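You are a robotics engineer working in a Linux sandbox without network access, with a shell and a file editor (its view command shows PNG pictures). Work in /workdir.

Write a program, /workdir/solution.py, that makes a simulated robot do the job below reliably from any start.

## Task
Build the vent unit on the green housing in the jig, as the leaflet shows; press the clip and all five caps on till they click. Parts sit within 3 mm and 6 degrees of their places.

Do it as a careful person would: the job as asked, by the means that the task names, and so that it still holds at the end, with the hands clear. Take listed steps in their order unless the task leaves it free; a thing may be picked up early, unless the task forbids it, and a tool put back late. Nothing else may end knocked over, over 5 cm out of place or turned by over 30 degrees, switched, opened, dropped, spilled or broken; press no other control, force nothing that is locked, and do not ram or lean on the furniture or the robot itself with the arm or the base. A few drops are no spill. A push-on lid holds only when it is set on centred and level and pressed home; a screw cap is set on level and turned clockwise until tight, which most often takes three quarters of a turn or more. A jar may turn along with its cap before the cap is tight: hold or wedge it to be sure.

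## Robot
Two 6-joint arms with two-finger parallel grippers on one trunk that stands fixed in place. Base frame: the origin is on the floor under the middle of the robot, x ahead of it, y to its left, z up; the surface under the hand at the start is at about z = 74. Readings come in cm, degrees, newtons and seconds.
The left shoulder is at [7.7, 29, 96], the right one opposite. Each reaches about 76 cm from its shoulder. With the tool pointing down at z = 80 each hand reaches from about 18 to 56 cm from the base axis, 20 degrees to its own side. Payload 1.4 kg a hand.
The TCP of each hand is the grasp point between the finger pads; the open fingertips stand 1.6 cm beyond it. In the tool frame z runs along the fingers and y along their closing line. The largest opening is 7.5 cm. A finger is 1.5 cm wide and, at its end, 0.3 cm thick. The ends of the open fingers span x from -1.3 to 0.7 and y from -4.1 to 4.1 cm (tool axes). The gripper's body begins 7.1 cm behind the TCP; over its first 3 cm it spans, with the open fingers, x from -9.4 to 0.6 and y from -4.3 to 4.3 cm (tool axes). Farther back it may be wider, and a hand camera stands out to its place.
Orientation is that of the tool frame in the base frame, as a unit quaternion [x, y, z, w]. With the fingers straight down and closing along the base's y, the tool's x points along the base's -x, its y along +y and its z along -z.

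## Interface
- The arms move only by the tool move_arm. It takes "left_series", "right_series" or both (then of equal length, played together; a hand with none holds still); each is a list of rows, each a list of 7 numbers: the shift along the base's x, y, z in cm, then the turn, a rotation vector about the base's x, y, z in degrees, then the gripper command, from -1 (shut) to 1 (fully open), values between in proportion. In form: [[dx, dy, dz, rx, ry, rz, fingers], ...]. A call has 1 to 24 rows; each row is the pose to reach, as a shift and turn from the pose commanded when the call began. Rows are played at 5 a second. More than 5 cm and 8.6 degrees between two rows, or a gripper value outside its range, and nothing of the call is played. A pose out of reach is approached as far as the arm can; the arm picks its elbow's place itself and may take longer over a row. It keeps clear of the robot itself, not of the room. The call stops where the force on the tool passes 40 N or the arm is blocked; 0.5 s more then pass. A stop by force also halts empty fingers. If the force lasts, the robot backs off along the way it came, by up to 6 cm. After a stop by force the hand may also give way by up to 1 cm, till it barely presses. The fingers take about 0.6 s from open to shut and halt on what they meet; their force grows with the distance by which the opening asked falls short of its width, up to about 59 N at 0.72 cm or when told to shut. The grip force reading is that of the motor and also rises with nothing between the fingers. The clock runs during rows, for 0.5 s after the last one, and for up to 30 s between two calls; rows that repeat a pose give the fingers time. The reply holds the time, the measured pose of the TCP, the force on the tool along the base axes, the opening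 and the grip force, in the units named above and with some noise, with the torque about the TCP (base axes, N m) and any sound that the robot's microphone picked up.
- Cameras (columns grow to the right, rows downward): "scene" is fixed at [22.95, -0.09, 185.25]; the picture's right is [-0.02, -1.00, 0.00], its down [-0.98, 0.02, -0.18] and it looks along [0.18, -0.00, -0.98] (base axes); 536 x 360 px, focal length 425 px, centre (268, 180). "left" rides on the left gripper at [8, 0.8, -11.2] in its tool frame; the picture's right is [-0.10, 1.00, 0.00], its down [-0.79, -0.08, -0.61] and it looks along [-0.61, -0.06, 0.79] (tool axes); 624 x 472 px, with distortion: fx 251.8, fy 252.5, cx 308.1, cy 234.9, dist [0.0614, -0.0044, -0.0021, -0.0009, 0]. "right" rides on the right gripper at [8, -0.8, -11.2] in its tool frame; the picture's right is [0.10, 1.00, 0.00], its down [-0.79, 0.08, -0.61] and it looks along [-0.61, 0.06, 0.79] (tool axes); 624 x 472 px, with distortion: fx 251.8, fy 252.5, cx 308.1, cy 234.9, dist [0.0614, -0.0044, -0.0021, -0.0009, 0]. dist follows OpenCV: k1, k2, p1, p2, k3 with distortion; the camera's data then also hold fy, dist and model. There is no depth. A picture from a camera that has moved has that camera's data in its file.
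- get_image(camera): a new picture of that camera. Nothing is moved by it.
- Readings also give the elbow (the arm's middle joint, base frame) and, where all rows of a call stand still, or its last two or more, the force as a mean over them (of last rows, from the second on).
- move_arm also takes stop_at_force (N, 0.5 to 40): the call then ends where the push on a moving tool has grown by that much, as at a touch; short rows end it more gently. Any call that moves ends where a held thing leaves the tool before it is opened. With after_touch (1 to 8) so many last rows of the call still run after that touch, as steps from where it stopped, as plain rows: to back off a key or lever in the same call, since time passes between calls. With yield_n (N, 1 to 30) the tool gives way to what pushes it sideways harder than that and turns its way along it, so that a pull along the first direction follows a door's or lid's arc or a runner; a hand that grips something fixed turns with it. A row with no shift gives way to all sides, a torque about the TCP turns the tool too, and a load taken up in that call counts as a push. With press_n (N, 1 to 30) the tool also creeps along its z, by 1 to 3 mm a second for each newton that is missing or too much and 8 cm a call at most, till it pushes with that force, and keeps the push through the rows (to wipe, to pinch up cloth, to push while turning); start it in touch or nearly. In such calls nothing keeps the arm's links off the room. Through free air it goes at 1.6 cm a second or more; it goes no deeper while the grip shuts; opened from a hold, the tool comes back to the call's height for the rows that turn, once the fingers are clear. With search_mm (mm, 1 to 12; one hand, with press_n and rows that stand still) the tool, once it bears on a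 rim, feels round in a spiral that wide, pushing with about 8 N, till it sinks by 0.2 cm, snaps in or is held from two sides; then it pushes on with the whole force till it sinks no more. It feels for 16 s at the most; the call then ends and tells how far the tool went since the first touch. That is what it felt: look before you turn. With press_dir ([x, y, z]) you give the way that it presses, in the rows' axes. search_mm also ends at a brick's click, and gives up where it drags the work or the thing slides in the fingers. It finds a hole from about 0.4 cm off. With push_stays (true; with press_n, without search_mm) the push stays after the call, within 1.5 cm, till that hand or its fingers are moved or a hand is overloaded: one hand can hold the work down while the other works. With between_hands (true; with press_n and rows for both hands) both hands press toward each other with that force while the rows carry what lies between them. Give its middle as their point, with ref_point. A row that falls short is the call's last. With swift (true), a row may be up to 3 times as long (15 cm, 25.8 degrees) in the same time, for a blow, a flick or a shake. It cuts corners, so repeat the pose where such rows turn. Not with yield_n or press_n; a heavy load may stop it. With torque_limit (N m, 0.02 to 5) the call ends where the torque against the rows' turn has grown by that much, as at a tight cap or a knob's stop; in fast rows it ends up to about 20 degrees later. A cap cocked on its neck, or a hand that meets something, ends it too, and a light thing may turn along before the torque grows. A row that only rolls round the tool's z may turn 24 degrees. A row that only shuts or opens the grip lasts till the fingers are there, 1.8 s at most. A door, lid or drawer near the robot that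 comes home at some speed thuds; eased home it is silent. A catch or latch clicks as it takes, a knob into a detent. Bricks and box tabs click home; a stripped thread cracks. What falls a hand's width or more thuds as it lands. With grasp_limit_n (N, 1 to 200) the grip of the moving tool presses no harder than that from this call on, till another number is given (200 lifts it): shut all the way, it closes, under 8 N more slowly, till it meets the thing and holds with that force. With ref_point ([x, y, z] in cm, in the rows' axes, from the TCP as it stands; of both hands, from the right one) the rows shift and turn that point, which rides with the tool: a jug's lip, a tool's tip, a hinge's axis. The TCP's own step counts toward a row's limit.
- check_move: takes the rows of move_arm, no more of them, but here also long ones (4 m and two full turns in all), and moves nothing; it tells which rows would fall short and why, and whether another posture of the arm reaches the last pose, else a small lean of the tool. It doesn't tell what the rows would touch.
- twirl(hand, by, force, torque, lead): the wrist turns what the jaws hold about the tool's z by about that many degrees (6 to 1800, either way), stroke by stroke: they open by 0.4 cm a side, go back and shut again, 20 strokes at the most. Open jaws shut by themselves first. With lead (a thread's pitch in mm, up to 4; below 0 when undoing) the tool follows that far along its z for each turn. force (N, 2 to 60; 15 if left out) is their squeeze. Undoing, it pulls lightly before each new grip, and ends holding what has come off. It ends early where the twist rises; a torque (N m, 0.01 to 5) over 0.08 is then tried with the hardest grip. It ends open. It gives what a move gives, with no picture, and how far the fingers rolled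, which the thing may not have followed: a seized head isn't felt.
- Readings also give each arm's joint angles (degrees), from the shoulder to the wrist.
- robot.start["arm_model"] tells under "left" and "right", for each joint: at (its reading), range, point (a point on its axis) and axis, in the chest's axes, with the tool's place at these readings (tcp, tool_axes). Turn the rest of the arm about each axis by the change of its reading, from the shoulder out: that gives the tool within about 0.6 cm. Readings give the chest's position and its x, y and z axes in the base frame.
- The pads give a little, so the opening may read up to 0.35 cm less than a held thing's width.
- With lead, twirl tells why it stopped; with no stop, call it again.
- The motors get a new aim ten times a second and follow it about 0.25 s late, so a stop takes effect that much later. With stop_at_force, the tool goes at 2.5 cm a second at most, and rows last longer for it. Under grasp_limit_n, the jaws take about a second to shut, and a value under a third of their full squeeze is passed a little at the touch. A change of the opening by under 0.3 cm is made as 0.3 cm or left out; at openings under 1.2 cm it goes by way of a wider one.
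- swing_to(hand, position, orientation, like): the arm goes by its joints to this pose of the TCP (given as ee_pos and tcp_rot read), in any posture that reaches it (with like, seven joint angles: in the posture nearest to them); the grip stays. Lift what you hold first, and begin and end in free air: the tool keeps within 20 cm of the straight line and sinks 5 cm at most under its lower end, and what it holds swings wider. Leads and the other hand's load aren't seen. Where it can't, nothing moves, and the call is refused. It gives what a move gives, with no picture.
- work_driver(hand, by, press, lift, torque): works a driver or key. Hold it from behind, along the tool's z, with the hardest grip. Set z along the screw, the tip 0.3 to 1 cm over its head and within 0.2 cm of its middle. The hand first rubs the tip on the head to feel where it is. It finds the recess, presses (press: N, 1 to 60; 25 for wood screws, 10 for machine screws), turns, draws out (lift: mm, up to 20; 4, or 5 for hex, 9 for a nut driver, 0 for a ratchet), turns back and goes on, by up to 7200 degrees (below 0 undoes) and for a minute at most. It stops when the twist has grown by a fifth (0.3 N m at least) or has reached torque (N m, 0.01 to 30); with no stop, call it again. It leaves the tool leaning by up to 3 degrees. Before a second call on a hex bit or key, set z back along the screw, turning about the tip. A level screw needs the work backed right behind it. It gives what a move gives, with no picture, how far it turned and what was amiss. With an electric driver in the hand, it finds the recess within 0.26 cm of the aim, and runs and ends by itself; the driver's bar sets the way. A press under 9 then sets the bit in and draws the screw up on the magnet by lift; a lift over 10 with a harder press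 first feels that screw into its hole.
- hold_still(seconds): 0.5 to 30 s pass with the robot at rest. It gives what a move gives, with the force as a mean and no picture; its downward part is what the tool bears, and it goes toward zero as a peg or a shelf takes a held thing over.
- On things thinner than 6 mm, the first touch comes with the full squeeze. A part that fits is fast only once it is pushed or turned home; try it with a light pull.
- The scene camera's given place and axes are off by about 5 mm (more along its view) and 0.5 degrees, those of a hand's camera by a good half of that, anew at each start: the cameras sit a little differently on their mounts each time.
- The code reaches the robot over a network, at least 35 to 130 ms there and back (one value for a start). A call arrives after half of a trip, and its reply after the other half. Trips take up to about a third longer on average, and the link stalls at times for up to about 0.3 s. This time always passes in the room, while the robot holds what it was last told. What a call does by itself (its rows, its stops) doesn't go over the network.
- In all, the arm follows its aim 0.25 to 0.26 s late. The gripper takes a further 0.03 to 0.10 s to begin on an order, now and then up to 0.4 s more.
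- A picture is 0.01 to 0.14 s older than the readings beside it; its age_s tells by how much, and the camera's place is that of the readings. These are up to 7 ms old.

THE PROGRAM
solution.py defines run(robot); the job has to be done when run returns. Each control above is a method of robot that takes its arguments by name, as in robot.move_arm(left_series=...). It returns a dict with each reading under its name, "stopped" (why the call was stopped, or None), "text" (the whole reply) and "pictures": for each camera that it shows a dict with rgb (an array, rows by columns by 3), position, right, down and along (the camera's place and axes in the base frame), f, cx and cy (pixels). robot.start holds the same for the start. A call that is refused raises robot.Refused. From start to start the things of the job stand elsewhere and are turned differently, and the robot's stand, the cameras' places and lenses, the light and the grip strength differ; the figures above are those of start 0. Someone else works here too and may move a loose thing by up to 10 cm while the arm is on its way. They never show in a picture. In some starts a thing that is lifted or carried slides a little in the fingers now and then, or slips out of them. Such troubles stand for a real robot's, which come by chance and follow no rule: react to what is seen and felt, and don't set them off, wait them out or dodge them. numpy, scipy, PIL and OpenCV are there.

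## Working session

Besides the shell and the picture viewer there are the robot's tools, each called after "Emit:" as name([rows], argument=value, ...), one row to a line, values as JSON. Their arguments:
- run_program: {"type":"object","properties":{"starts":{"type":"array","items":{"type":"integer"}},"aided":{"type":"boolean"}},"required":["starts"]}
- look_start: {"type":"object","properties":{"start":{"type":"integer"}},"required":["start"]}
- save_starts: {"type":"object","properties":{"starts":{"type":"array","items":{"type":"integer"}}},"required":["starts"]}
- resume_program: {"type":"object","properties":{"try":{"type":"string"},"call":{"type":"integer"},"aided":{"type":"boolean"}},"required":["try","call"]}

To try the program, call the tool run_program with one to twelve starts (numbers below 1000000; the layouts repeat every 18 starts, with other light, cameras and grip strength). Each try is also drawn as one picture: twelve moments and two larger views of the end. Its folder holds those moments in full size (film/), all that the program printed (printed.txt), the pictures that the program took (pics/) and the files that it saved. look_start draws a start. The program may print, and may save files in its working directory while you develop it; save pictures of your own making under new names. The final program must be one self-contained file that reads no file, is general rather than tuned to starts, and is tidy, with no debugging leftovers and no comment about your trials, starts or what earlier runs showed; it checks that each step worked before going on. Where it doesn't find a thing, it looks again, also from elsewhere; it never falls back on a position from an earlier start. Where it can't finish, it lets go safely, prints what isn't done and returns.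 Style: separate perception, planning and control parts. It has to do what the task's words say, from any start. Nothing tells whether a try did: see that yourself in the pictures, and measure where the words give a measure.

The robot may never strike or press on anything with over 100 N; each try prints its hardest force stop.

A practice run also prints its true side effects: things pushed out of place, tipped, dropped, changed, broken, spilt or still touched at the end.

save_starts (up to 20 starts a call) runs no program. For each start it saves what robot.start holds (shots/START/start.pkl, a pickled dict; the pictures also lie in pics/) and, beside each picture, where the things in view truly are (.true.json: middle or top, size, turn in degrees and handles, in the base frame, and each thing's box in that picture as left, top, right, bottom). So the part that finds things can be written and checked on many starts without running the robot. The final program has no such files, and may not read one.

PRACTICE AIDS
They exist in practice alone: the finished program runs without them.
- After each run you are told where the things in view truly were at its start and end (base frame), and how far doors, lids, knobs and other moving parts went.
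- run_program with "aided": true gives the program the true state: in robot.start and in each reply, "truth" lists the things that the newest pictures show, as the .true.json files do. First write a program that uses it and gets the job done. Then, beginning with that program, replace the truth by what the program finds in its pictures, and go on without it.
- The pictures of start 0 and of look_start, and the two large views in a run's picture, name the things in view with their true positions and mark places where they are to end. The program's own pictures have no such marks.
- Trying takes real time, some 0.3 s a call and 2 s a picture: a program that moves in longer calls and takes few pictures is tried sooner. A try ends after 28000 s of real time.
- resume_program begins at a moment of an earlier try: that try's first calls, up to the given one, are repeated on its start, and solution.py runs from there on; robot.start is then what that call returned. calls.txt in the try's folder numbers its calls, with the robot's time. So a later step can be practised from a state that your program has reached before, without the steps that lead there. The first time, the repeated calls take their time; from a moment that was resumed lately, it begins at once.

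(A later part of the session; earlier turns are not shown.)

View /workdir/v/sc_a.png

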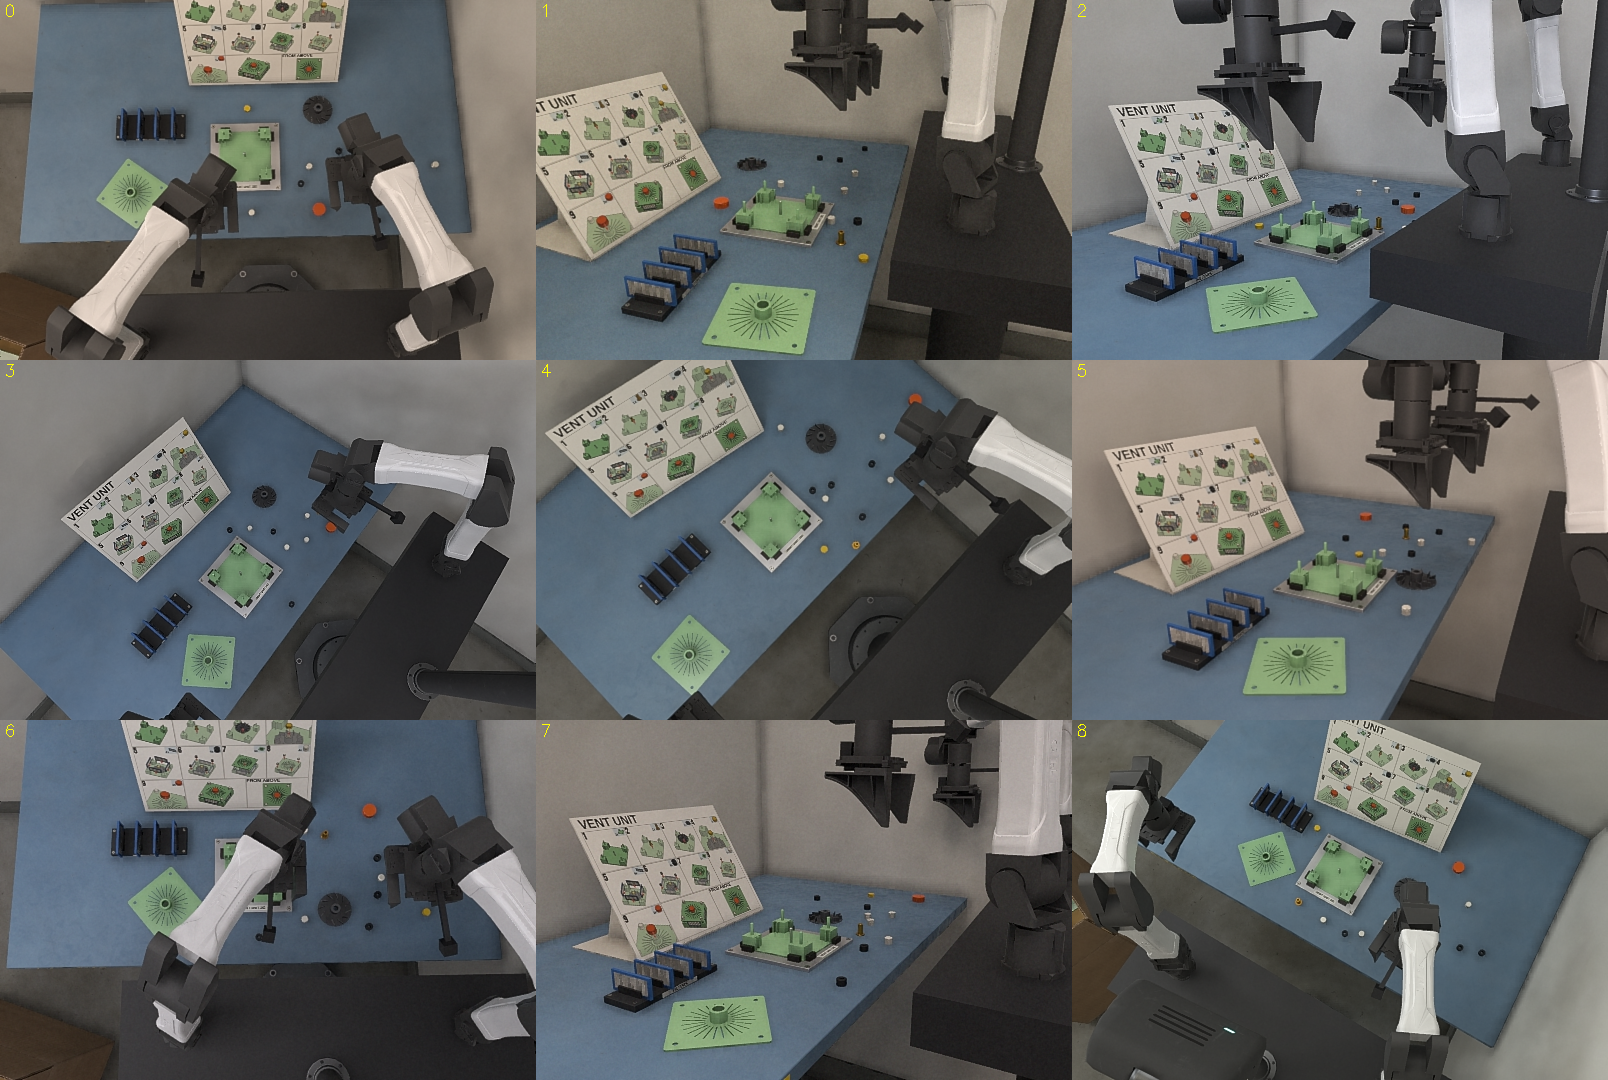

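View /workdir/v/sc_b.png

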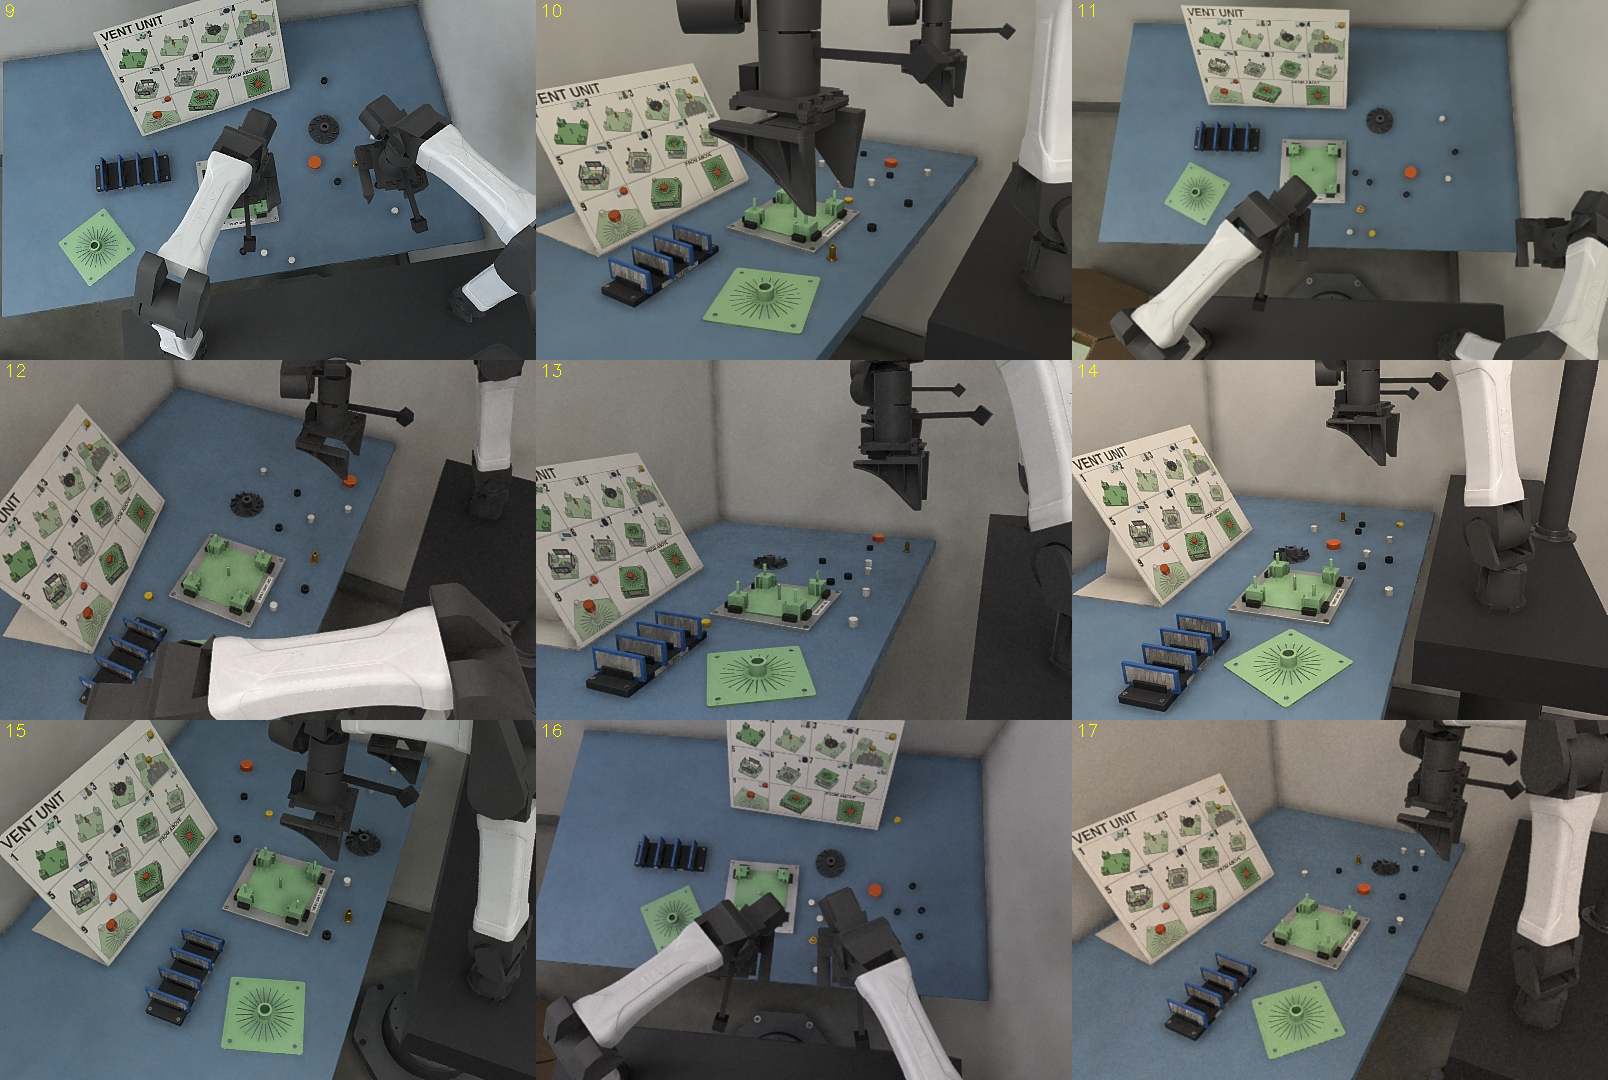

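```bash
cd /workdir; python3 -c "
import json
for i in range(18):
    seen={}
    for c in ['scene','left','right']:
        for t in json.load(open(f'shots/{i}/pics/000_{c}.true.json'))['things']:
            seen[(t['name'],tuple(t['centre']))]=t
    print('---',i,len(seen))
    by={}
    for (n,c),t in sorted(seen.items()): by.setdefault(n,[]).append((c[0],c[1],c[2],t['yaw']) if n in('pleated filter','slotted vent cover','fan wheel') else c[:2])
    for n,v in by.items(): print('  ',n,v)
    if i==0:
        for k,t in seen.items(): print(t)
"

```

```text
--- 0 16
   brass bush [(35.5, 9.0)]
   corner cap [(36.4, 3.7), (47.6, -21.4), (48.3, -46.4), (48.6, -12.1)]
   fan wheel [(65.0, -15.2, 75.1, 89.0)]
   pleated filter [(60.8, 24.5, 76.9, 0.0), (60.8, 29.0, 76.9, 0.0), (60.8, 33.5, 76.9, 0.0), (60.8, 38.0, 76.9, 0.0)]
   rubber damper [(33.5, -29.6), (38.4, -28.3), (43.9, -9.7), (52.8, -20.4)]
   slotted vent cover [(42.5, 35.9, 75.0, -126.0)]
   spindle clip [(65.6, 4.6)]
{'name': 'brass bush', 'centre': [35.5, 9.0, 75.2], 'size': [2.0, 2.0, 2.5], 'yaw': 87.0, 'tilt': 0, 'foot_top_z': [74.0, 76.5], 'box': [502, 153, 529, 172]}
{'name': 'fan wheel', 'centre': [65.0, -15.2, 75.1], 'size': [8.4, 8.4, 2.2], 'yaw': 89.0, 'tilt': 0, 'foot_top_z': [74.0, 76.2], 'box': [280, 271, 323, 303]}
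{'name': 'pleated filter', 'centre': [60.8, 38.0, 76.9], 'size': [8.4, 0.5, 3.5], 'yaw': 0.0, 'tilt': 0, 'foot_top_z': [75.2, 78.7], 'box': [557, 292, 608, 336]}
{'name': 'rubber damper', 'centre': [52.8, -20.4, 74.6], 'size': [1.8, 1.8, 1.2], 'yaw': -59.0, 'tilt': 0, 'foot_top_z': [74.0, 75.2], 'box': [276, 230, 287, 243]}
{'name': 'pleated filter', 'centre': [60.8, 33.5, 76.9], 'size': [8.4, 0.5, 3.5], 'yaw': 0.0, 'tilt': 0, 'foot_top_z': [75.2, 78.7], 'box': [536, 290, 583, 333]}
{'name': 'rubber damper', 'centre': [43.9, -9.7, 74.6], 'size': [1.8, 1.8, 1.2], 'yaw': -68.0, 'tilt': 0, 'foot_top_z': [74.0, 75.2], 'box': [352, 191, 366, 206]}
{'name': 'pleated filter', 'centre': [60.8, 29.0, 76.9], 'size': [8.4, 0.5, 3.5], 'yaw': 0.0, 'tilt': 0, 'foot_top_z': [75.2, 78.7], 'box': [513, 287, 559, 330]}
{'name': 'rubber damper', 'centre': [38.4, -28.3, 74.6], 'size': [1.8, 1.8, 1.2], 'yaw': -94.0, 'tilt': 0, 'foot_top_z': [74.0, 75.2], 'box': [223, 131, 240, 148]}
{'name': 'pleated filter', 'centre': [60.8, 24.5, 76.9], 'size': [8.4, 0.5, 3.5], 'yaw': 0.0, 'tilt': 0, 'foot_top_z': [75.2, 78.7], 'box': [489, 283, 535, 328]}
{'name': 'rubber damper', 'centre': [33.5, -29.6, 74.6], 'size': [1.8, 1.8, 1.2], 'yaw': 98.0, 'tilt': 0, 'foot_top_z': [74.0, 75.2], 'box': [208, 83, 228, 104]}
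{'name': 'slotted vent cover', 'centre': [42.5, 35.9, 75.0], 'size': [14.0, 14.0, 2.1], 'yaw': -126.0, 'tilt': 0, 'foot_top_z': [74.0, 76.1], 'box': [577, 200, 635, 272]}
{'name': 'spindle clip', 'centre': [65.6, 4.6, 74.5], 'size': [1.8, 1.8, 1.0], 'yaw': 120.0, 'tilt': 0, 'foot_top_z': [74.0, 74.9]}
{'name': 'corner cap', 'centre': [36.4, 3.7, 74.7], 'size': [1.6, 1.6, 1.4], 'yaw': 148.0, 'tilt': 0, 'foot_top_z': [74.0, 75.4], 'box': [463, 155, 481, 171]}
{'name': 'corner cap', 'centre': [48.3, -46.4, 74.7], 'size': [1.6, 1.6, 1.4], 'yaw': 6.0, 'tilt': 0, 'foot_top_z': [74.0, 75.4], 'box': [87, 180, 107, 195]}
{'name': 'corner cap', 'centre': [47.6, -21.4, 74.7], 'size': [1.6, 1.6, 1.4], 'yaw': -20.0, 'tilt': 0, 'foot_top_z': [74.0, 75.4], 'box': [272, 203, 284, 215]}
{'name': 'corner cap', 'centre': [48.6, -12.1, 74.7], 'size': [1.6, 1.6, 1.4], 'yaw': 91.0, 'tilt': 0, 'foot_top_z': [74.0, 75.4], 'box': [331, 216, 341, 229]}
--- 1 16
   brass bush [(27.5, 21.2)]
   corner cap [(31.2, 13.8), (31.4, -13.7), (31.7, -1.8), (47.7, -1.5)]
   fan wheel [(60.4, -13.1, 75.1, 136.0)]
   pleated filter [(50.8, 34.5, 76.9, 0.0), (50.8, 39.0, 76.9, 0.0), (50.8, 43.5, 76.9, 0.0), (50.8, 48.0, 76.9, 0.0)]
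   rubber damper [(25.8, 12.5), (32.5, -35.2), (37.6, -23.1), (43.4, -23.0)]
   slotted vent cover [(33.9, 45.2, 75.0, 98.0)]
   spindle clip [(22.3, 26.1)]
--- 2 16
   brass bush [(35.5, 2.5)]
   corner cap [(29.2, 2.4), (48.4, -28.2), (53.5, -21.3), (55.6, -34.7)]
   fan wheel [(48.2, -4.7, 75.1, -178.0)]
   pleated filter [(50.8, 34.5, 76.9, 0.0), (50.8, 39.0, 76.9, 0.0), (50.8, 43.5, 76.9, 0.0), (50.8, 48.0, 76.9, 0.0)]
   rubber damper [(26.3, -15.0), (29.3, -3.1), (39.2, -27.7), (40.8, -17.5)]
   slotted vent cover [(34.4, 43.1, 75.0, -40.0)]
   spindle clip [(57.5, 15.6)]
--- 3 16
   brass bush [(45.0, -27.7)]
   corner cap [(42.5, -16.7), (46.0, -10.8), (47.2, -23.8), (59.5, -8.7)]
   fan wheel [(63.0, -20.9, 75.1, -170.0)]
   pleated filter [(60.8, 24.5, 76.9, 0.0), (60.8, 29.0, 76.9, 0.0), (60.8, 33.5, 76.9, 0.0), (60.8, 38.0, 76.9, 0.0)]
   rubber damper [(33.9, 2.9), (52.8, -12.5), (56.6, -44.7), (64.3, -4.3)]
   slotted vent cover [(43.2, 30.5, 75.0, 124.0)]
   spindle clip [(39.8, -41.8)]
--- 4 16
   brass bush [(36.7, -10.5)]
   corner cap [(42.0, -29.4), (50.9, -13.8), (51.6, -36.7), (73.0, -19.6)]
   fan wheel [(63.3, -25.2, 75.1, -90.0)]
   pleated filter [(65.8, 19.5, 76.9, 0.0), (65.8, 24.0, 76.9, 0.0), (65.8, 28.5, 76.9, 0.0), (65.8, 33.0, 76.9, 0.0)]
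   rubber damper [(40.6, -17.0), (48.6, -29.4), (52.3, -17.7), (54.9, -13.1)]
   slotted vent cover [(47.5, 38.2, 75.0, 94.0)]
   spindle clip [(41.9, -4.0)]
--- 5 16
   brass bush [(47.4, -25.8)]
   corner cap [(31.5, -28.3), (35.3, 11.6), (42.7, -22.6), (48.8, -12.4)]
   fan wheel [(37.7, -2.3, 75.1, -4.0)]
   pleated filter [(60.8, 24.5, 76.9, 0.0), (60.8, 29.0, 76.9, 0.0), (60.8, 33.5, 76.9, 0.0), (60.8, 38.0, 76.9, 0.0)]
   rubber damper [(40.7, -32.4), (42.6, -14.8), (49.8, -32.8), (60.7, -17.9)]
   slotted vent cover [(45.0, 33.1, 75.0, 116.0)]
   spindle clip [(53.4, -9.6)]
--- 6 16
   brass bush [(51.8, -3.0)]
   corner cap [(30.4, 2.8), (40.4, -16.5), (43.3, -31.5), (53.0, 2.1)]
   fan wheel [(32.7, -4.7, 75.1, -99.0)]
   pleated filter [(50.8, 34.5, 76.9, 0.0), (50.8, 39.0, 76.9, 0.0), (50.8, 43.5, 76.9, 0.0), (50.8, 48.0, 76.9, 0.0)]
   rubber damper [(26.2, 14.0), (28.3, -12.8), (36.1, -15.4), (45.5, -15.9)]
   slotted vent cover [(34.6, 36.7, 75.0, 130.0)]
   spindle clip [(31.6, -27.1)]
--- 7 16
   brass bush [(43.0, -4.4)]
   corner cap [(35.5, -1.8), (41.6, -20.4), (43.8, -12.1), (46.2, -16.3)]
   fan wheel [(55.1, -11.0, 75.1, 16.0)]
   pleated filter [(60.8, 29.5, 76.9, 0.0), (60.8, 34.0, 76.9, 0.0), (60.8, 38.5, 76.9, 0.0), (60.8, 43.0, 76.9, 0.0)]
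   rubber damper [(35.1, 21.5), (38.3, 4.5), (49.9, -24.5), (65.8, -26.6)]
   slotted vent cover [(44.8, 41.7, 75.0, 129.0)]
   spindle clip [(54.1, -37.3)]
--- 8 16
   brass bush [(38.3, 16.2)]
   corner cap [(37.2, 7.1), (39.1, -4.3), (45.4, -9.0), (62.0, -26.6)]
   fan wheel [(57.1, -9.7, 75.1, -148.0)]
   pleated filter [(60.8, 29.5, 76.9, 0.0), (60.8, 34.0, 76.9, 0.0), (60.8, 38.5, 76.9, 0.0), (60.8, 43.0, 76.9, 0.0)]
   rubber damper [(36.9, -0.1), (38.9, -9.0), (49.5, -30.1), (51.3, -36.0)]
   slotted vent cover [(45.1, 31.6, 75.0, 139.0)]
   spindle clip [(61.1, 23.5)]
--- 9 16
   brass bush [(44.1, -16.7)]
   corner cap [(22.2, 4.4), (25.0, 10.8), (30.3, -23.5), (50.7, -22.6)]
   fan wheel [(55.1, -10.2, 75.1, -2.0)]
   pleated filter [(50.8, 34.5, 76.9, 0.0), (50.8, 39.0, 76.9, 0.0), (50.8, 43.5, 76.9, 0.0), (50.8, 48.0, 76.9, 0.0)]
   rubber damper [(26.3, 15.9), (37.7, -21.0), (40.2, -10.8), (69.2, -13.0)]
   slotted vent cover [(33.3, 51.7, 75.0, -149.0)]
   spindle clip [(46.2, -20.6)]
--- 10 16
   brass bush [(39.2, 19.0)]
   corner cap [(37.5, -28.6), (46.8, -15.5), (52.4, -10.8), (63.1, -21.4)]
   fan wheel [(64.1, -8.5, 75.1, -142.0)]
   pleated filter [(60.8, 29.5, 76.9, 0.0), (60.8, 34.0, 76.9, 0.0), (60.8, 38.5, 76.9, 0.0), (60.8, 43.0, 76.9, 0.0)]
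   rubber damper [(35.3, -8.4), (37.5, 6.0), (44.8, -22.3), (57.1, -34.5)]
   slotted vent cover [(42.4, 34.4, 75.0, -72.0)]
   spindle clip [(46.9, -3.6)]
--- 11 16
   brass bush [(40.8, -8.7)]
   corner cap [(34.1, -5.8), (36.7, 17.2), (50.3, -33.9), (68.8, -32.9)]
   fan wheel [(67.9, -14.2, 75.1, 59.0)]
   pleated filter [(60.8, 24.5, 76.9, 0.0), (60.8, 29.0, 76.9, 0.0), (60.8, 33.5, 76.9, 0.0), (60.8, 38.0, 76.9, 0.0)]
   rubber damper [(45.4, -21.9), (48.7, -11.2), (51.5, -7.1), (58.5, -36.5)]
   slotted vent cover [(44.4, 38.5, 75.0, -116.0)]
   spindle clip [(34.0, -12.1)]
--- 12 16
   brass bush [(36.6, -11.9)]
   corner cap [(34.3, -29.3), (40.0, 3.3), (41.5, -22.8), (58.6, -33.6)]
   fan wheel [(57.6, -21.4, 75.1, 63.0)]
   pleated filter [(60.8, 19.5, 76.9, 0.0), (60.8, 24.0, 76.9, 0.0), (60.8, 28.5, 76.9, 0.0), (60.8, 33.0, 76.9, 0.0)]
   rubber damper [(35.6, -3.3), (47.4, -17.2), (47.6, -29.8), (48.2, -48.3)]
   slotted vent cover [(44.5, 21.0, 75.0, -154.0)]
   spindle clip [(65.1, 11.4)]
--- 13 16
   brass bush [(35.6, -44.9)]
   corner cap [(36.3, 4.1), (37.8, -10.6), (40.7, -23.9), (42.0, -29.5)]
   fan wheel [(64.2, -22.5, 75.1, -137.0)]
   pleated filter [(60.8, 19.5, 76.9, 0.0), (60.8, 24.0, 76.9, 0.0), (60.8, 28.5, 76.9, 0.0), (60.8, 33.0, 76.9, 0.0)]
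   rubber damper [(43.9, -19.0), (44.9, -42.9), (46.4, -14.3), (52.8, -27.6)]
   slotted vent cover [(44.4, 24.3, 75.0, -149.0)]
   spindle clip [(59.9, 13.1)]
--- 14 16
   brass bush [(43.8, -29.9)]
   corner cap [(24.4, 10.0), (28.7, -17.3), (32.4, -7.2), (48.9, -19.6)]
   fan wheel [(49.0, -2.5, 75.1, -88.0)]
   pleated filter [(50.8, 34.5, 76.9, 0.0), (50.8, 39.0, 76.9, 0.0), (50.8, 43.5, 76.9, 0.0), (50.8, 48.0, 76.9, 0.0)]
   rubber damper [(26.9, -5.2), (32.1, -0.3), (37.4, -21.0), (37.6, -26.4)]
   slotted vent cover [(35.3, 36.6, 75.0, 153.0)]
   spindle clip [(27.9, -29.5)]
--- 15 16
   brass bush [(31.3, 17.0)]
   corner cap [(33.1, -33.9), (34.0, 8.1), (36.6, -24.2), (39.9, -17.8)]
   fan wheel [(33.8, -5.1, 75.1, 83.0)]
   pleated filter [(55.8, 34.5, 76.9, 0.0), (55.8, 39.0, 76.9, 0.0), (55.8, 43.5, 76.9, 0.0), (55.8, 48.0, 76.9, 0.0)]
   rubber damper [(34.0, 23.1), (49.1, -13.6), (61.5, 4.7), (65.9, -9.9)]
   slotted vent cover [(39.4, 43.1, 75.0, -163.0)]
   spindle clip [(57.7, -6.2)]
--- 16 16
   brass bush [(41.1, -9.5)]
   corner cap [(33.6, -11.0), (43.3, -15.7), (46.9, -10.8), (51.1, -8.3)]
   fan wheel [(62.8, -12.5, 75.1, -35.0)]
   pleated filter [(60.8, 24.5, 76.9, 0.0), (60.8, 29.0, 76.9, 0.0), (60.8, 33.5, 76.9, 0.0), (60.8, 38.0, 76.9, 0.0)]
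   rubber damper [(44.5, -37.0), (50.7, -31.1), (51.5, -37.4), (58.1, -35.0)]
   slotted vent cover [(43.6, 27.5, 75.0, -58.0)]
   spindle clip [(77.3, -30.4)]
--- 17 16
   brass bush [(55.9, -18.6)]
   corner cap [(35.8, 3.5), (40.4, -31.2), (45.9, -30.3), (66.7, -5.5)]
   fan wheel [(47.5, -19.0, 75.1, 176.0)]
   pleated filter [(60.8, 34.5, 76.9, 0.0), (60.8, 39.0, 76.9, 0.0), (60.8, 43.5, 76.9, 0.0), (60.8, 48.0, 76.9, 0.0)]
   rubber damper [(36.3, 7.4), (38.4, -6.7), (39.6, -21.7), (58.8, -11.2)]
   slotted vent cover [(44.0, 38.5, 75.0, 137.0)]
   spindle clip [(35.6, -33.9)]
```

```bash
cd /workdir; cat > kin.py <<'E'
import numpy as np
from scipy.spatial.transform import Rotation as Rot
class Kin:
    def __init__(s, m, chest):
        s.idx=[0,1,3,4,5,6]
        s.at=np.array(m['at'])[s.idx]; s.rng=np.array(m['range'])[s.idx]
        s.pt=np.array(m['point'])[s.idx]+chest; s.ax=np.array(m['axis'])[s.idx]
        s.ax/=np.linalg.norm(s.ax,axis=1)[:,None]
        s.p=np.array(m['tcp'])+chest; s.R=Rot.from_matrix(np.array(m['tool_axes']).T).as_matrix()
    def fk(s,q,jac=False):
        R=np.eye(3); t=np.zeros(3); A=[];P=[]
        for i in range(6):
            A.append(R@s.ax[i]); P.append(R@s.pt[i]+t)
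            Ri=Rot.from_rotvec(s.ax[i]*np.radians(q[i]-s.at[i])).as_matrix()
            t=R@(s.pt[i]-Ri@s.pt[i])+t; R=R@Ri
        p=R@s.p+t; Rt=R@s.R
        if jac:
            A=np.array(A);P=np.array(P)
            return p,Rt,np.vstack([np.cross(A,p-P).T,A.T]),P
        return p,Rt
    def ik(s,p,R,q0=None,n=60):
        q=(s.at if q0 is None else np.array(q0)).copy()
        for _ in range(n):
            pp,RR,J,_p=s.fk(q,True)
            e=np.r_[p-pp,20*Rot.from_matrix(R@RR.T).as_rotvec()]
            if np.linalg.norm(e)<0.005: break
            J=J.copy();J[3:]*=20
            dq=np.degrees(J.T@np.linalg.solve(J@J.T+0.5*np.eye(6),e))
            dq*=min(1,20/np.abs(dq).max())
            q=np.clip(q+dq,s.rng[:,0],s.rng[:,1])
        return q,np.linalg.norm(e)
DOWN=np.diag([-1.,1,-1])
def ori(yaw,lean):
    return Rot.from_euler('ZY',[yaw,-lean],degrees=True).as_matrix()@DOWN
E
python3 -c "
from kin import *
import pickle
d=pickle.load(open('shots/0/start.pkl','rb'))
K=Kin(d['arm_model']['right'],np.array(d['chest position']))
print(ori(0,30))
for z in (75,80,86):
  for lean in (0,10,15,20,25,30,35,40,45,50):
    ok=[]
    for r in np.arange(5,80,1.):
        q,e=K.ik(np.array([6+r,-30,z]),ori(0,lean))
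        if e<0.05: ok.append((r,q))
    print(z,lean,ok[0][0],ok[-1][0],ok[-1][1].round(0))
p,R,J,P=K.fk(np.array([0,0,90,0,90,0.]),True);print(p,R,P)
"
cat > bp.py <<'E'
import numpy as np, pickle, cv2
def back(c,u,v,z):
    d=c['along']+c['right']*(u-c['cx'])/c['f']+c['down']*(v-c['cy'])/c['f']
    return c['position']+d*(z-c['position'][2])/d[2]
d=pickle.load(open('shots/0/start.pkl','rb'))['pictures']['scene']
for u,v,z in [(245,155,76),(189,84,74),(338,82,74),(210,124,74.5),(280,124,74.5),(280,191,74.5),(319,209,75),(22,241,74),(470,231,74)]: print(u,v,back(d,u,v,z))
E
python3 bp.py
```

```text
[[-0.8660254  0.         0.5      ]
 [ 0.         1.         0.       ]
 [-0.5        0.        -0.8660254]]
75 0 6.0 49.0 [-0. 83. 22. 75. 90. -0.]
75 10 10.0 53.0 [-0. 80. 27. 63. 90. -0.]
75 15 12.0 55.0 [-0. 79. 29. 57. 90. -0.]
75 20 14.0 57.0 [-0. 78. 31. 51. 90. -0.]
75 25 17.0 59.0 [-0. 78. 33. 44. 90. -0.]
75 30 19.0 61.0 [-0. 78. 34. 38. 90. -0.]
75 35 21.0 63.0 [-0. 79. 34. 32. 90. -0.]
75 40 23.0 65.0 [-0. 81. 33. 27. 90. -0.]
75 45 25.0 67.0 [-0. 83. 30. 22. 90. -0.]
75 50 26.0 69.0 [-0. 88. 23. 19. 90. -0.]
80 0 5.0 48.0 [-0. 73. 31. 76. 90. -0.]
80 10 5.0 52.0 [-0. 71. 33. 66. 90. -0.]
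80 15 6.0 54.0 [-0. 70. 35. 60. 90. -0.]
80 20 9.0 57.0 [-0. 78. 20. 62. 90. -0.]
80 25 12.0 59.0 [-0. 76. 24. 54. 90. -0.]
80 30 15.0 61.0 [-0. 76. 27. 47. 90. -0.]
80 35 18.0 63.0 [-0. 76. 28. 41. 90. -0.]
80 40 21.0 65.0 [-0. 77. 28. 35. 90. -0.]
80 45 24.0 67.0 [-0. 79. 27. 29. 90. -0.]
80 50 26.0 69.0 [-0. 83. 22. 25. 90. -0.]
86 0 5.0 47.0 [-0. 69. 25. 86. 90. -0.]
86 10 5.0 51.0 [-0. 67. 28. 75. 90. -0.]
86 15 5.0 53.0 [-0. 66. 30. 69. 90. -0.]
86 20 5.0 55.0 [-0. 65. 33. 63. 90. -0.]
86 25 5.0 58.0 [-0. 75. 14. 66. 90. -0.]
86 30 6.0 60.0 [-0. 71. 23. 56. 90. -0.]
86 35 9.0 62.0 [-0. 70. 27. 48. 90. -0.]
86 40 11.0 64.0 [-0. 70. 29. 41. 90. -0.]
86 45 13.0 66.0 [-0. 71. 30. 34. 90. -0.]
86 50 16.0 68.0 [-0. 73. 29. 29. 90. -0.]
[ 56.52025434 -29.99539865 124.01632532] [[ 1.43388702e-04 -2.63144383e-05  9.99999989e-01]
 [ 2.43000246e-05  9.99999999e-01  2.63109542e-05]
 [-9.99999989e-01  2.42962516e-05  1.43389341e-04]] [[  5.99       -30.          91.92      ]
 [  7.99488919 -29.99560179  96.01      ]
 [  7.99346545 -29.99696981 122.40830669]
 [ 32.48656379 -29.99277118 128.41133227]
 [ 39.88763525 -29.99325321 132.36566421]
 [ 43.41667163 -30.00206707 128.4155725 ]]
245 155 [49.97414321  5.34946898 76.        ]
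189 84 [71.11179577 20.71829659 74.        ]
338 82 [ 70.72037826 -20.68862165  74.        ]
210 124 [59.22585498 14.80709954 74.5       ]
280 124 [58.7752779  -4.19888819 74.5       ]
280 191 [40.36623558 -3.66813592 74.5       ]
319 209 [ 35.3030078  -13.67198084  75.        ]
22 241 [28.91377499 63.57587681 74.        ]
470 231 [ 28.73428564 -52.84402873  74.        ]
```

```bash
cd /workdir; cat > exlib.py <<'E'
import numpy as np, pickle, time
from scipy.spatial.transform import Rotation as Rot
DOWN=np.diag([-1.,1,-1])
def ori(yaw,lean):
    return Rot.from_euler('ZY',[yaw,-lean],degrees=True).as_matrix()@DOWN
class A:
    def __init__(s,robot,h):
        s.r=robot;s.h=h;s.last=robot.start
        s.p=np.array(robot.start[h+'_ee_pos'],float); s.R=Rot.from_quat(robot.start[h+'_tcp_rot']).as_matrix(); s.g=1
    def go(s,p,R=None,g=None,step=4,hold=0,**kw):
        p=np.array(p,float); R=s.R if R is None else R
        if g is not None: s.g=g
        rv=Rot.from_matrix(R@s.R.T).as_rotvec(degrees=True); dp=p-s.p
        n=int(max(1,np.ceil(np.linalg.norm(dp)/step),np.ceil(np.linalg.norm(rv)/7)))
        rows=[[*(dp*k/n),*(rv*k/n),s.g] for k in range(1,n+1)]
        rows+=[rows[-1]]*hold
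        rows=[[float(x) for x in r] for r in rows]
        r=s.r.move_arm(**{s.h+'_series':rows},**kw); s.p=p;s.R=R;s.last=r
        m=np.array(r[s.h+'_ee_pos']); Rm=Rot.from_quat(r[s.h+'_tcp_rot']).as_matrix()
        print(s.h,'t',r['t'],'cmd',p.round(2),'err',(m-p).round(2),Rot.from_matrix(Rm@R.T).as_rotvec(degrees=True).round(1),'F',r[s.h+'_contact_force'],r['stopped'],list(r.get('pictures',{})))
        return r
LOG=[]
def snap(robot,cam,name):
    r=robot.get_image(camera=cam); r['name']=name; r['cam']=cam; LOG.append(r); return r
def dump():
    pickle.dump(LOG,open('log.pkl','wb'))
E
cat exlib.py > solution.py; cat >> solution.py <<'E'
def run(robot):
    print(robot.start.keys())
    L=A(robot,'left');R=A(robot,'right')
    r=L.go([30,40,100],ori(0,0)); print(r['text']); print(r.keys())
    r=snap(robot,'scene','s'); print(r['text']); print(r.keys())
    for y in (-14,-4,6):
        for x,z,lean in ((58,108,40),(57,95,35)):
            R.go([x,y,z],ori(15,lean),hold=1); snap(robot,'right','leaf')
    R.go([45,-10,98],ori(30,20))
    for p,yaw,lean in (([50,4,90],38,20),([51,5,84],38,25),([54,7,83],38,25),([52,5,84],10,30)):
        R.go(p,ori(yaw,lean),hold=1); snap(robot,'right','house')
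    R.go([40,-20,98],ori(10,0))
    for p,yaw,lean in (([36,-14,82],0,0),([44.5,-9.7,79],20,10),([49,-12,79],20,10),([63,-15,81],15,35)):
        R.go(p,ori(yaw,lean),hold=1); snap(robot,'right','part')
    R.go([40,-30,98],ori(0,0))
    for p,yaw,lean in (([43,36,88],0,0),([61,31,86],0,25),([60,26,84],-10,25),([50,6,88],-30,15),([52,5,84],-30,20),([36,9,86],-30,0),([36,9,80],-30,0)):
        L.go(p,ori(yaw,lean),hold=1); snap(robot,'left','part')
    dump()
E
```

```text
(no output)
```

Emit:
run_program(starts=[0], aided=true)

```text
start 0: the program ran to its end; ended at 41 s after 47 calls; force stops 1, the hardest at 40 N; side effects: none; picture: runs/003_start0/film.png
truly, at the start (base frame, cm): brass bush middle [35.5, 9.0, 75.2], turned 87.0 degrees; fan wheel middle [65.0, -15.2, 75.1], turned 89.0 degrees; pleated filter middle [60.8, 38.0, 76.9], turned 0.0 degrees; rubber damper middle [52.8, -20.4, 74.6], turned -59.0 degrees; pleated filter middle [60.8, 33.5, 76.9], turned 0.0 degrees; rubber damper middle [43.9, -9.7, 74.6], turned -68.0 degrees; pleated filter middle [60.8, 29.0, 76.9], turned 0.0 degrees; rubber damper middle [38.4, -28.3, 74.6], turned -94.0 degrees; pleated filter middle [60.8, 24.5, 76.9], turned 0.0 degrees; rubber damper middle [33.5, -29.6, 74.6], turned 98.0 degrees; slotted vent cover middle [42.5, 35.9, 75.0], turned -126.0 degrees; spindle clip middle [65.6, 4.6, 74.5], turned 120.0 degrees; corner cap middle [36.4, 3.7, 74.7], turned 148.0 degrees; corner cap middle [48.3, -46.4, 74.7], turned 6.0 degrees; corner cap middle [47.6, -21.4, 74.7], turned -20.0 degrees; corner cap middle [48.6, -12.1, 74.7], turned 91.0 degrees
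truly, at the end (base frame, cm): brass bush middle [35.5, 9.0, 75.2], turned 87.0 degrees; fan wheel middle [65.0, -15.2, 75.1], turned 89.0 degrees; pleated filter middle [60.8, 38.0, 76.9], turned 0.0 degrees; rubber damper middle [60.3, -21.7, 74.9], turned -93.0 degrees; pleated filter middle [60.8, 33.5, 76.9], turned 0.0 degrees; rubber damper middle [43.9, -9.7, 74.6], turned -68.0 degrees; pleated filter middle [60.8, 29.0, 76.9], turned 0.0 degrees; rubber damper middle [38.4, -28.3, 74.6], turned -94.0 degrees; pleated filter middle [60.8, 24.5, 76.9], turned 0.0 degrees; rubber damper middle [33.5, -29.6, 74.6], turned 98.0 degrees; slotted vent cover middle [42.5, 35.9, 75.0], turned -126.0 degrees; spindle clip middle [65.6, 4.6, 74.5], turned 120.0 degrees; corner cap middle [36.4, 3.7, 74.7], turned 148.0 degrees; corner cap middle [48.3, -46.4, 74.7], turned 6.0 degrees; corner cap middle [48.4, -21.9, 74.7], turned -48.0 degrees; corner cap middle [48.6, -12.1, 74.7], turned 91.0 degrees
-1.1] F [-1.9, -1.2, -0.9] None []
right t 5.6 cmd [ 57. -14.  95.] err [-1.6  -0.32 -0.7 ] [-0.5  2.5 -1. ] F [1.6, 0.7, 1.5] None []
right t 7.0 cmd [ 58.  -4. 108.] err [-1.86 -3.43 -4.68] [-0.6  3.5 -0.9] F [-1.9, -1.2, -1.2] None []
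right t 8.6 cmd [57. -4. 95.] err [-1.9  -3.52 -4.86] [-1.   3.8 -0.9] F [2.4, 1.1, 0.9] None []
right t 9.9 cmd [ 58.   6. 108.] err [ -2.41  -7.9  -10.64] [-1.4  6.3 -0.7] F [0.5, -0.2, -0.7] None []
right t 11.5 cmd [57.  6. 95.] err [-2.32 -7.94 -9.96] [-1.5  5.6 -1.1] F [1.8, 0.3, -0.7] None []
right t 13.3 cmd [ 45. -10.  98.] err [ -2.34  -7.67 -10.61] [-3.2  5.3 -1.1] F [1.9, 1.2, 1.2] None []
right t 15.1 cmd [50.  4. 90.] err [-2.52 -8.15 -9.92] [-3.9  5.1 -1.2] F [-3.0, -3.4, 2.1] None []
right t 16.3 cmd [51.  5. 84.] err [-3.38 -9.02 -4.42] [-5.   7.6 -0.3] F [-6.0, -9.6, 24.0] None []
right t 17.3 cmd [54.  7. 83.] err [ -6.23 -10.96  -3.54] [-8.6 13.9  1.1] F [-10.3, -12.0, 26.5] None []
right t 19.3 cmd [52.  5. 84.] err [-5.89 -9.66 -4.46] [-3.7 15.3  3.3] F [0.8, -0.1, 0.8] stopped in row 6 (right hand): the force on the tool passed its limit at 40 N (the readings are from after the stop); the commanded pose is now the measured one []
right t 21.5 cmd [ 40. -20.  98.] err [-5.42 -9.13 -5.15] [-1.7 14.5  2.9] F [2.3, 0.3, -0.9] None []
right t 23.2 cmd [ 36. -14.  82.] err [-5.11 -9.42 -4.69] [ 0.7 13.6  3. ] F [0.8, -0.5, 0.0] None []
right t 24.8 cmd [44.5 -9.7 79. ] err [ -9.72 -11.42  -3.45] [-9.3 22.9  0.8] F [-6.6, -2.9, 6.1] None []
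right t 26.0 cmd [ 49. -12.  79.] err [-10.35 -10.1   -3.22] [-7.  24.7  1.8] F [-7.0, -0.1, 5.6] None []
right t 27.6 cmd [ 63. -15.  81.] err [-5.96 -9.24 -4.7 ] [-4.7 14.4  2.4] F [-0.2, 0.0, -0.3] None []
right t 30.0 cmd [ 40. -30.  98.] err [-5.15 -9.15 -5.08] [ 0.8 13.8  3. ] F [-1.4, 0.9, -0.9] None []
left t 31.8 cmd [43. 36. 88.] err [-0.32 -0.01  0.05] [0.2 0.3 0.1] F [-1.7, 0.9, -0.4] None []
left t 33.5 cmd [61. 31. 86.] err [0.27 0.14 0.85] [ 0.2 -1.   0. ] F [1.6, 0.4, 0.8] None []
left t 34.8 cmd [60. 26. 84.] err [-0.14  0.12 -0.25] [0.2 0.2 0.5] F [1.5, -0.7, -0.3] None []
left t 36.8 cmd [50.  6. 88.] err [0.09 0.01 0.19] [-0.1 -0.8  0.2] F [-0.4, -0.8, 0.4] None []
left t 38.0 cmd [52.  5. 84.] err [ 0.09 -0.11  0.62] [-0.2 -0.8  0.2] F [0.5, 0.0, 0.2] None []
left t 39.8 cmd [36.  9. 86.] err [ 0.17 -0.02 -0.19] [ 0.3 -0.6  0.2] F [1.9, -0.7, -0.8] None []
left t 41.0 cmd [36.  9. 80.] err [0.11 0.03 0.31] [ 0.2 -0.6  0.5] F [-0.6, 0.2, 0.0] None []
```

```bash
cd /workdir; ls -R runs/003_start0 | head -90; head -60 runs/003_start0/printed.txt | cut -c1-400; head -20 runs/003_start0/calls.txt | cut -c1-300
```

```text
runs/003_start0:
calls.txt
film
film.png
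log.pkl
pics
printed.txt
solution.py

runs/003_start0/film:
00_0s.png
01_2s.png
02_2s.png
03_7s.png
04_13s.png
05_19s.png
06_19s.png
07_25s.png
08_30s.png
09_37s.png
10_37s.png
11_41s.png

runs/003_start0/pics:
000_left.json
000_left.png
000_right.json
000_right.png
000_scene.json
000_scene.png
002_scene.json
002_scene.png
004_right.json
004_right.png
006_right.json
006_right.png
008_right.json
008_right.png
011_right.json
011_right.png
013_right.json
013_right.png
015_right.json
015_right.png
019_right.json
019_right.png
021_right.json
021_right.png
023_right.json
023_right.png
026_right.json
026_right.png
029_right.json
029_right.png
032_right.json
032_right.png
034_right.json
034_right.png
036_right.json
036_right.png
040_left.json
040_left.png
042_left.json
042_left.png
044_left.json
044_left.png
047_left.json
047_left.png
049_left.json
049_left.png
051_left.json
051_left.png
053_left.json
053_left.png
dict_keys(['stopped', 'text', 't', 'left_ee_pos', 'left_tcp_rot', 'left_contact_force', 'left_moment', 'left_gripper_width', 'left_gripper_force', 'left_joint angles', 'left_elbow', 'right_ee_pos', 'right_tcp_rot', 'right_contact_force', 'right_moment', 'right_gripper_width', 'right_gripper_force', 'right_joint angles', 'right_elbow', 'chest position', 'chest axes', 'truth', 'pictures', 'arm_model
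left t 2.0 cmd [ 30.  40. 100.] err [-0.05  0.01 -0.08] [0.6 0.1 0.1] F [-1.5, -0.7, -0.8] None []
t: 2.0
left_ee_pos: [29.95, 40.01, 99.92]
left_tcp_rot: [-0.001, 1.0, 0.005, -0.001]
left_contact_force: [-1.5, -0.7, -0.8]
left_moment: [0.0, 0.01, 0.05]
left_gripper_width: 7.49
left_gripper_force: 0.0
left_joint angles: [-19.2, 6.2, 0.0, 93.7, 80.0, 90.6, -19.0]
left_elbow: [10.6, 31.61, 122.2]
right_ee_pos: [34.72, -19.0, 96.71]
right_tcp_rot: [0.001, 1.0, -0.001, 0.002]
right_contact_force: [-0.4, -0.3, 1.2]
right_moment: [-0.02, 0.02, 0.0]
right_gripper_width: 7.49
right_gripper_force: 0.0
right_joint angles: [18.5, 16.7, 0.0, 88.2, 74.9, 90.2, 18.6]
right_elbow: [15.12, -27.0, 121.29]
left joints allow a turn about the tool's z of: [100.0, -140.0]
chest position: [-0.01, 0.0, 96.01]
chest axes: [[1.0, 0.0, 0.0], [0.0, 1.0, 0.0], [0.0, 0.0, 1.0]]
dict_keys(['stopped', 'text', 't', 'left_ee_pos', 'left_tcp_rot', 'left_contact_force', 'left_moment', 'left_gripper_width', 'left_gripper_force', 'left_joint angles', 'left_elbow', 'right_ee_pos', 'right_tcp_rot', 'right_contact_force', 'right_moment', 'right_gripper_width', 'right_gripper_force', 'right_joint angles', 'right_elbow', "left joints allow a turn about the tool's z of", 'chest positi
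taken
dict_keys(['stopped', 'text', 'taken', 'truth', 'pictures', 'name', 'cam'])
right t 4.0 cmd [ 58. -14. 108.] err [-1.53 -0.12 -0.89] [-0.5  2.4 -1.1] F [-1.9, -1.2, -0.9] None []
right t 5.6 cmd [ 57. -14.  95.] err [-1.6  -0.32 -0.7 ] [-0.5  2.5 -1. ] F [1.6, 0.7, 1.5] None []
right t 7.0 cmd [ 58.  -4. 108.] err [-1.86 -3.43 -4.68] [-0.6  3.5 -0.9] F [-1.9, -1.2, -1.2] None []
right t 8.6 cmd [57. -4. 95.] err [-1.9  -3.52 -4.86] [-1.   3.8 -0.9] F [2.4, 1.1, 0.9] None []
right t 9.9 cmd [ 58.   6. 108.] err [ -2.41  -7.9  -10.64] [-1.4  6.3 -0.7] F [0.5, -0.2, -0.7] None []
right t 11.5 cmd [57.  6. 95.] err [-2.32 -7.94 -9.96] [-1.5  5.6 -1.1] F [1.8, 0.3, -0.7] None []
right t 13.3 cmd [ 45. -10.  98.] err [ -2.34  -7.67 -10.61] [-3.2  5.3 -1.1] F [1.9, 1.2, 1.2] None []
right t 15.1 cmd [50.  4. 90.] err [-2.52 -8.15 -9.92] [-3.9  5.1 -1.2] F [-3.0, -3.4, 2.1] None []
right t 16.3 cmd [51.  5. 84.] err [-3.38 -9.02 -4.42] [-5.   7.6 -0.3] F [-6.0, -9.6, 24.0] None []
right t 17.3 cmd [54.  7. 83.] err [ -6.23 -10.96  -3.54] [-8.6 13.9  1.1] F [-10.3, -12.0, 26.5] None []
right t 19.3 cmd [52.  5. 84.] err [-5.89 -9.66 -4.46] [-3.7 15.3  3.3] F [0.8, -0.1, 0.8] stopped in row 6 (right hand): the force on the tool passed its limit at 40 N (the readings are from after the stop); the commanded pose is now the measured one []
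right t 21.5 cmd [ 40. -20.  98.] err [-5.42 -9.13 -5.15] [-1.7 14.5  2.9] F [2.3, 0.3, -0.9] None []
right t 23.2 cmd [ 36. -14.  82.] err [-5.11 -9.42 -4.69] [ 0.7 13.6  3. ] F [0.8, -0.5, 0.0] None []
right t 24.8 cmd [44.5 -9.7 79. ] err [ -9.72 -11.42  -3.45] [-9.3 22.9  0.8] F [-6.6, -2.9, 6.1] None []
right t 26.0 cmd [ 49. -12.  79.] err [-10.35 -10.1   -3.22] [-7.  24.7  1.8] F [-7.0, -0.1, 5.6] None []
right t 27.6 cmd [ 63. -15.  81.] err [-5.96 -9.24 -4.7 ] [-4.7 14.4  2.4] F [-0.2, 0.0, -0.3] None []
right t 30.0 cmd [ 40. -30.  98.] err [-5.15 -9.15 -5.08] [ 0.8 13.8  3. ] F [-1.4, 0.9, -0.9] None []
left t 31.8 cmd [43. 36. 88.] err [-0.32 -0.01  0.05] [0.2 0.3 0.1] F [-1.7, 0.9, -0.4] None []
left t 33.5 cmd [61. 31. 86.] err [0.27 0.14 0.85] [ 0.2 -1.   0. ] F [1.6, 0.4, 0.8] None []
left t 34.8 cmd [60. 26. 84.] err [-0.14  0.12 -0.25] [0.2 0.2 0.5] F [1.5, -0.7, -0.3] None []
left t 36.8 cmd [50.  6. 88.] err [0.09 0.01 0.19] [-0.1 -0.8  0.2] F [-0.4, -0.8, 0.4] None []
left t 38.0 cmd [52.  5. 84.] err [ 0.09 -0.11  0.62] [-0.2 -0.8  0.2] F [0.5, 0.0, 0.2] None []
left t 39.8 cmd [36.  9. 86.] err [ 0.17 -0.02 -0.19] [ 0.3 -0.6  0.2] F [1.9, -0.7, -0.8] None []
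left t 41.0 cmd [36.  9. 80.] err [0.11 0.03 0.31] [ 0.2 -0.6  0.5] F [-0.6, 0.2, 0.0] None []
1 2.0 s move_arm
2 2.0 s get_image
3 4.0 s move_arm
4 4.0 s get_image
5 5.6 s move_arm
6 5.6 s get_image
7 7.0 s move_arm
8 7.0 s get_image
9 8.6 s move_arm
10 8.7 s get_image
11 9.9 s move_arm
12 10.0 s get_image
13 11.5 s move_arm
14 11.6 s get_image
15 13.3 s move_arm
16 15.1 s move_arm
17 15.1 s get_image
18 16.3 s move_arm
19 16.3 s get_image
20 17.3 s move_arm
```

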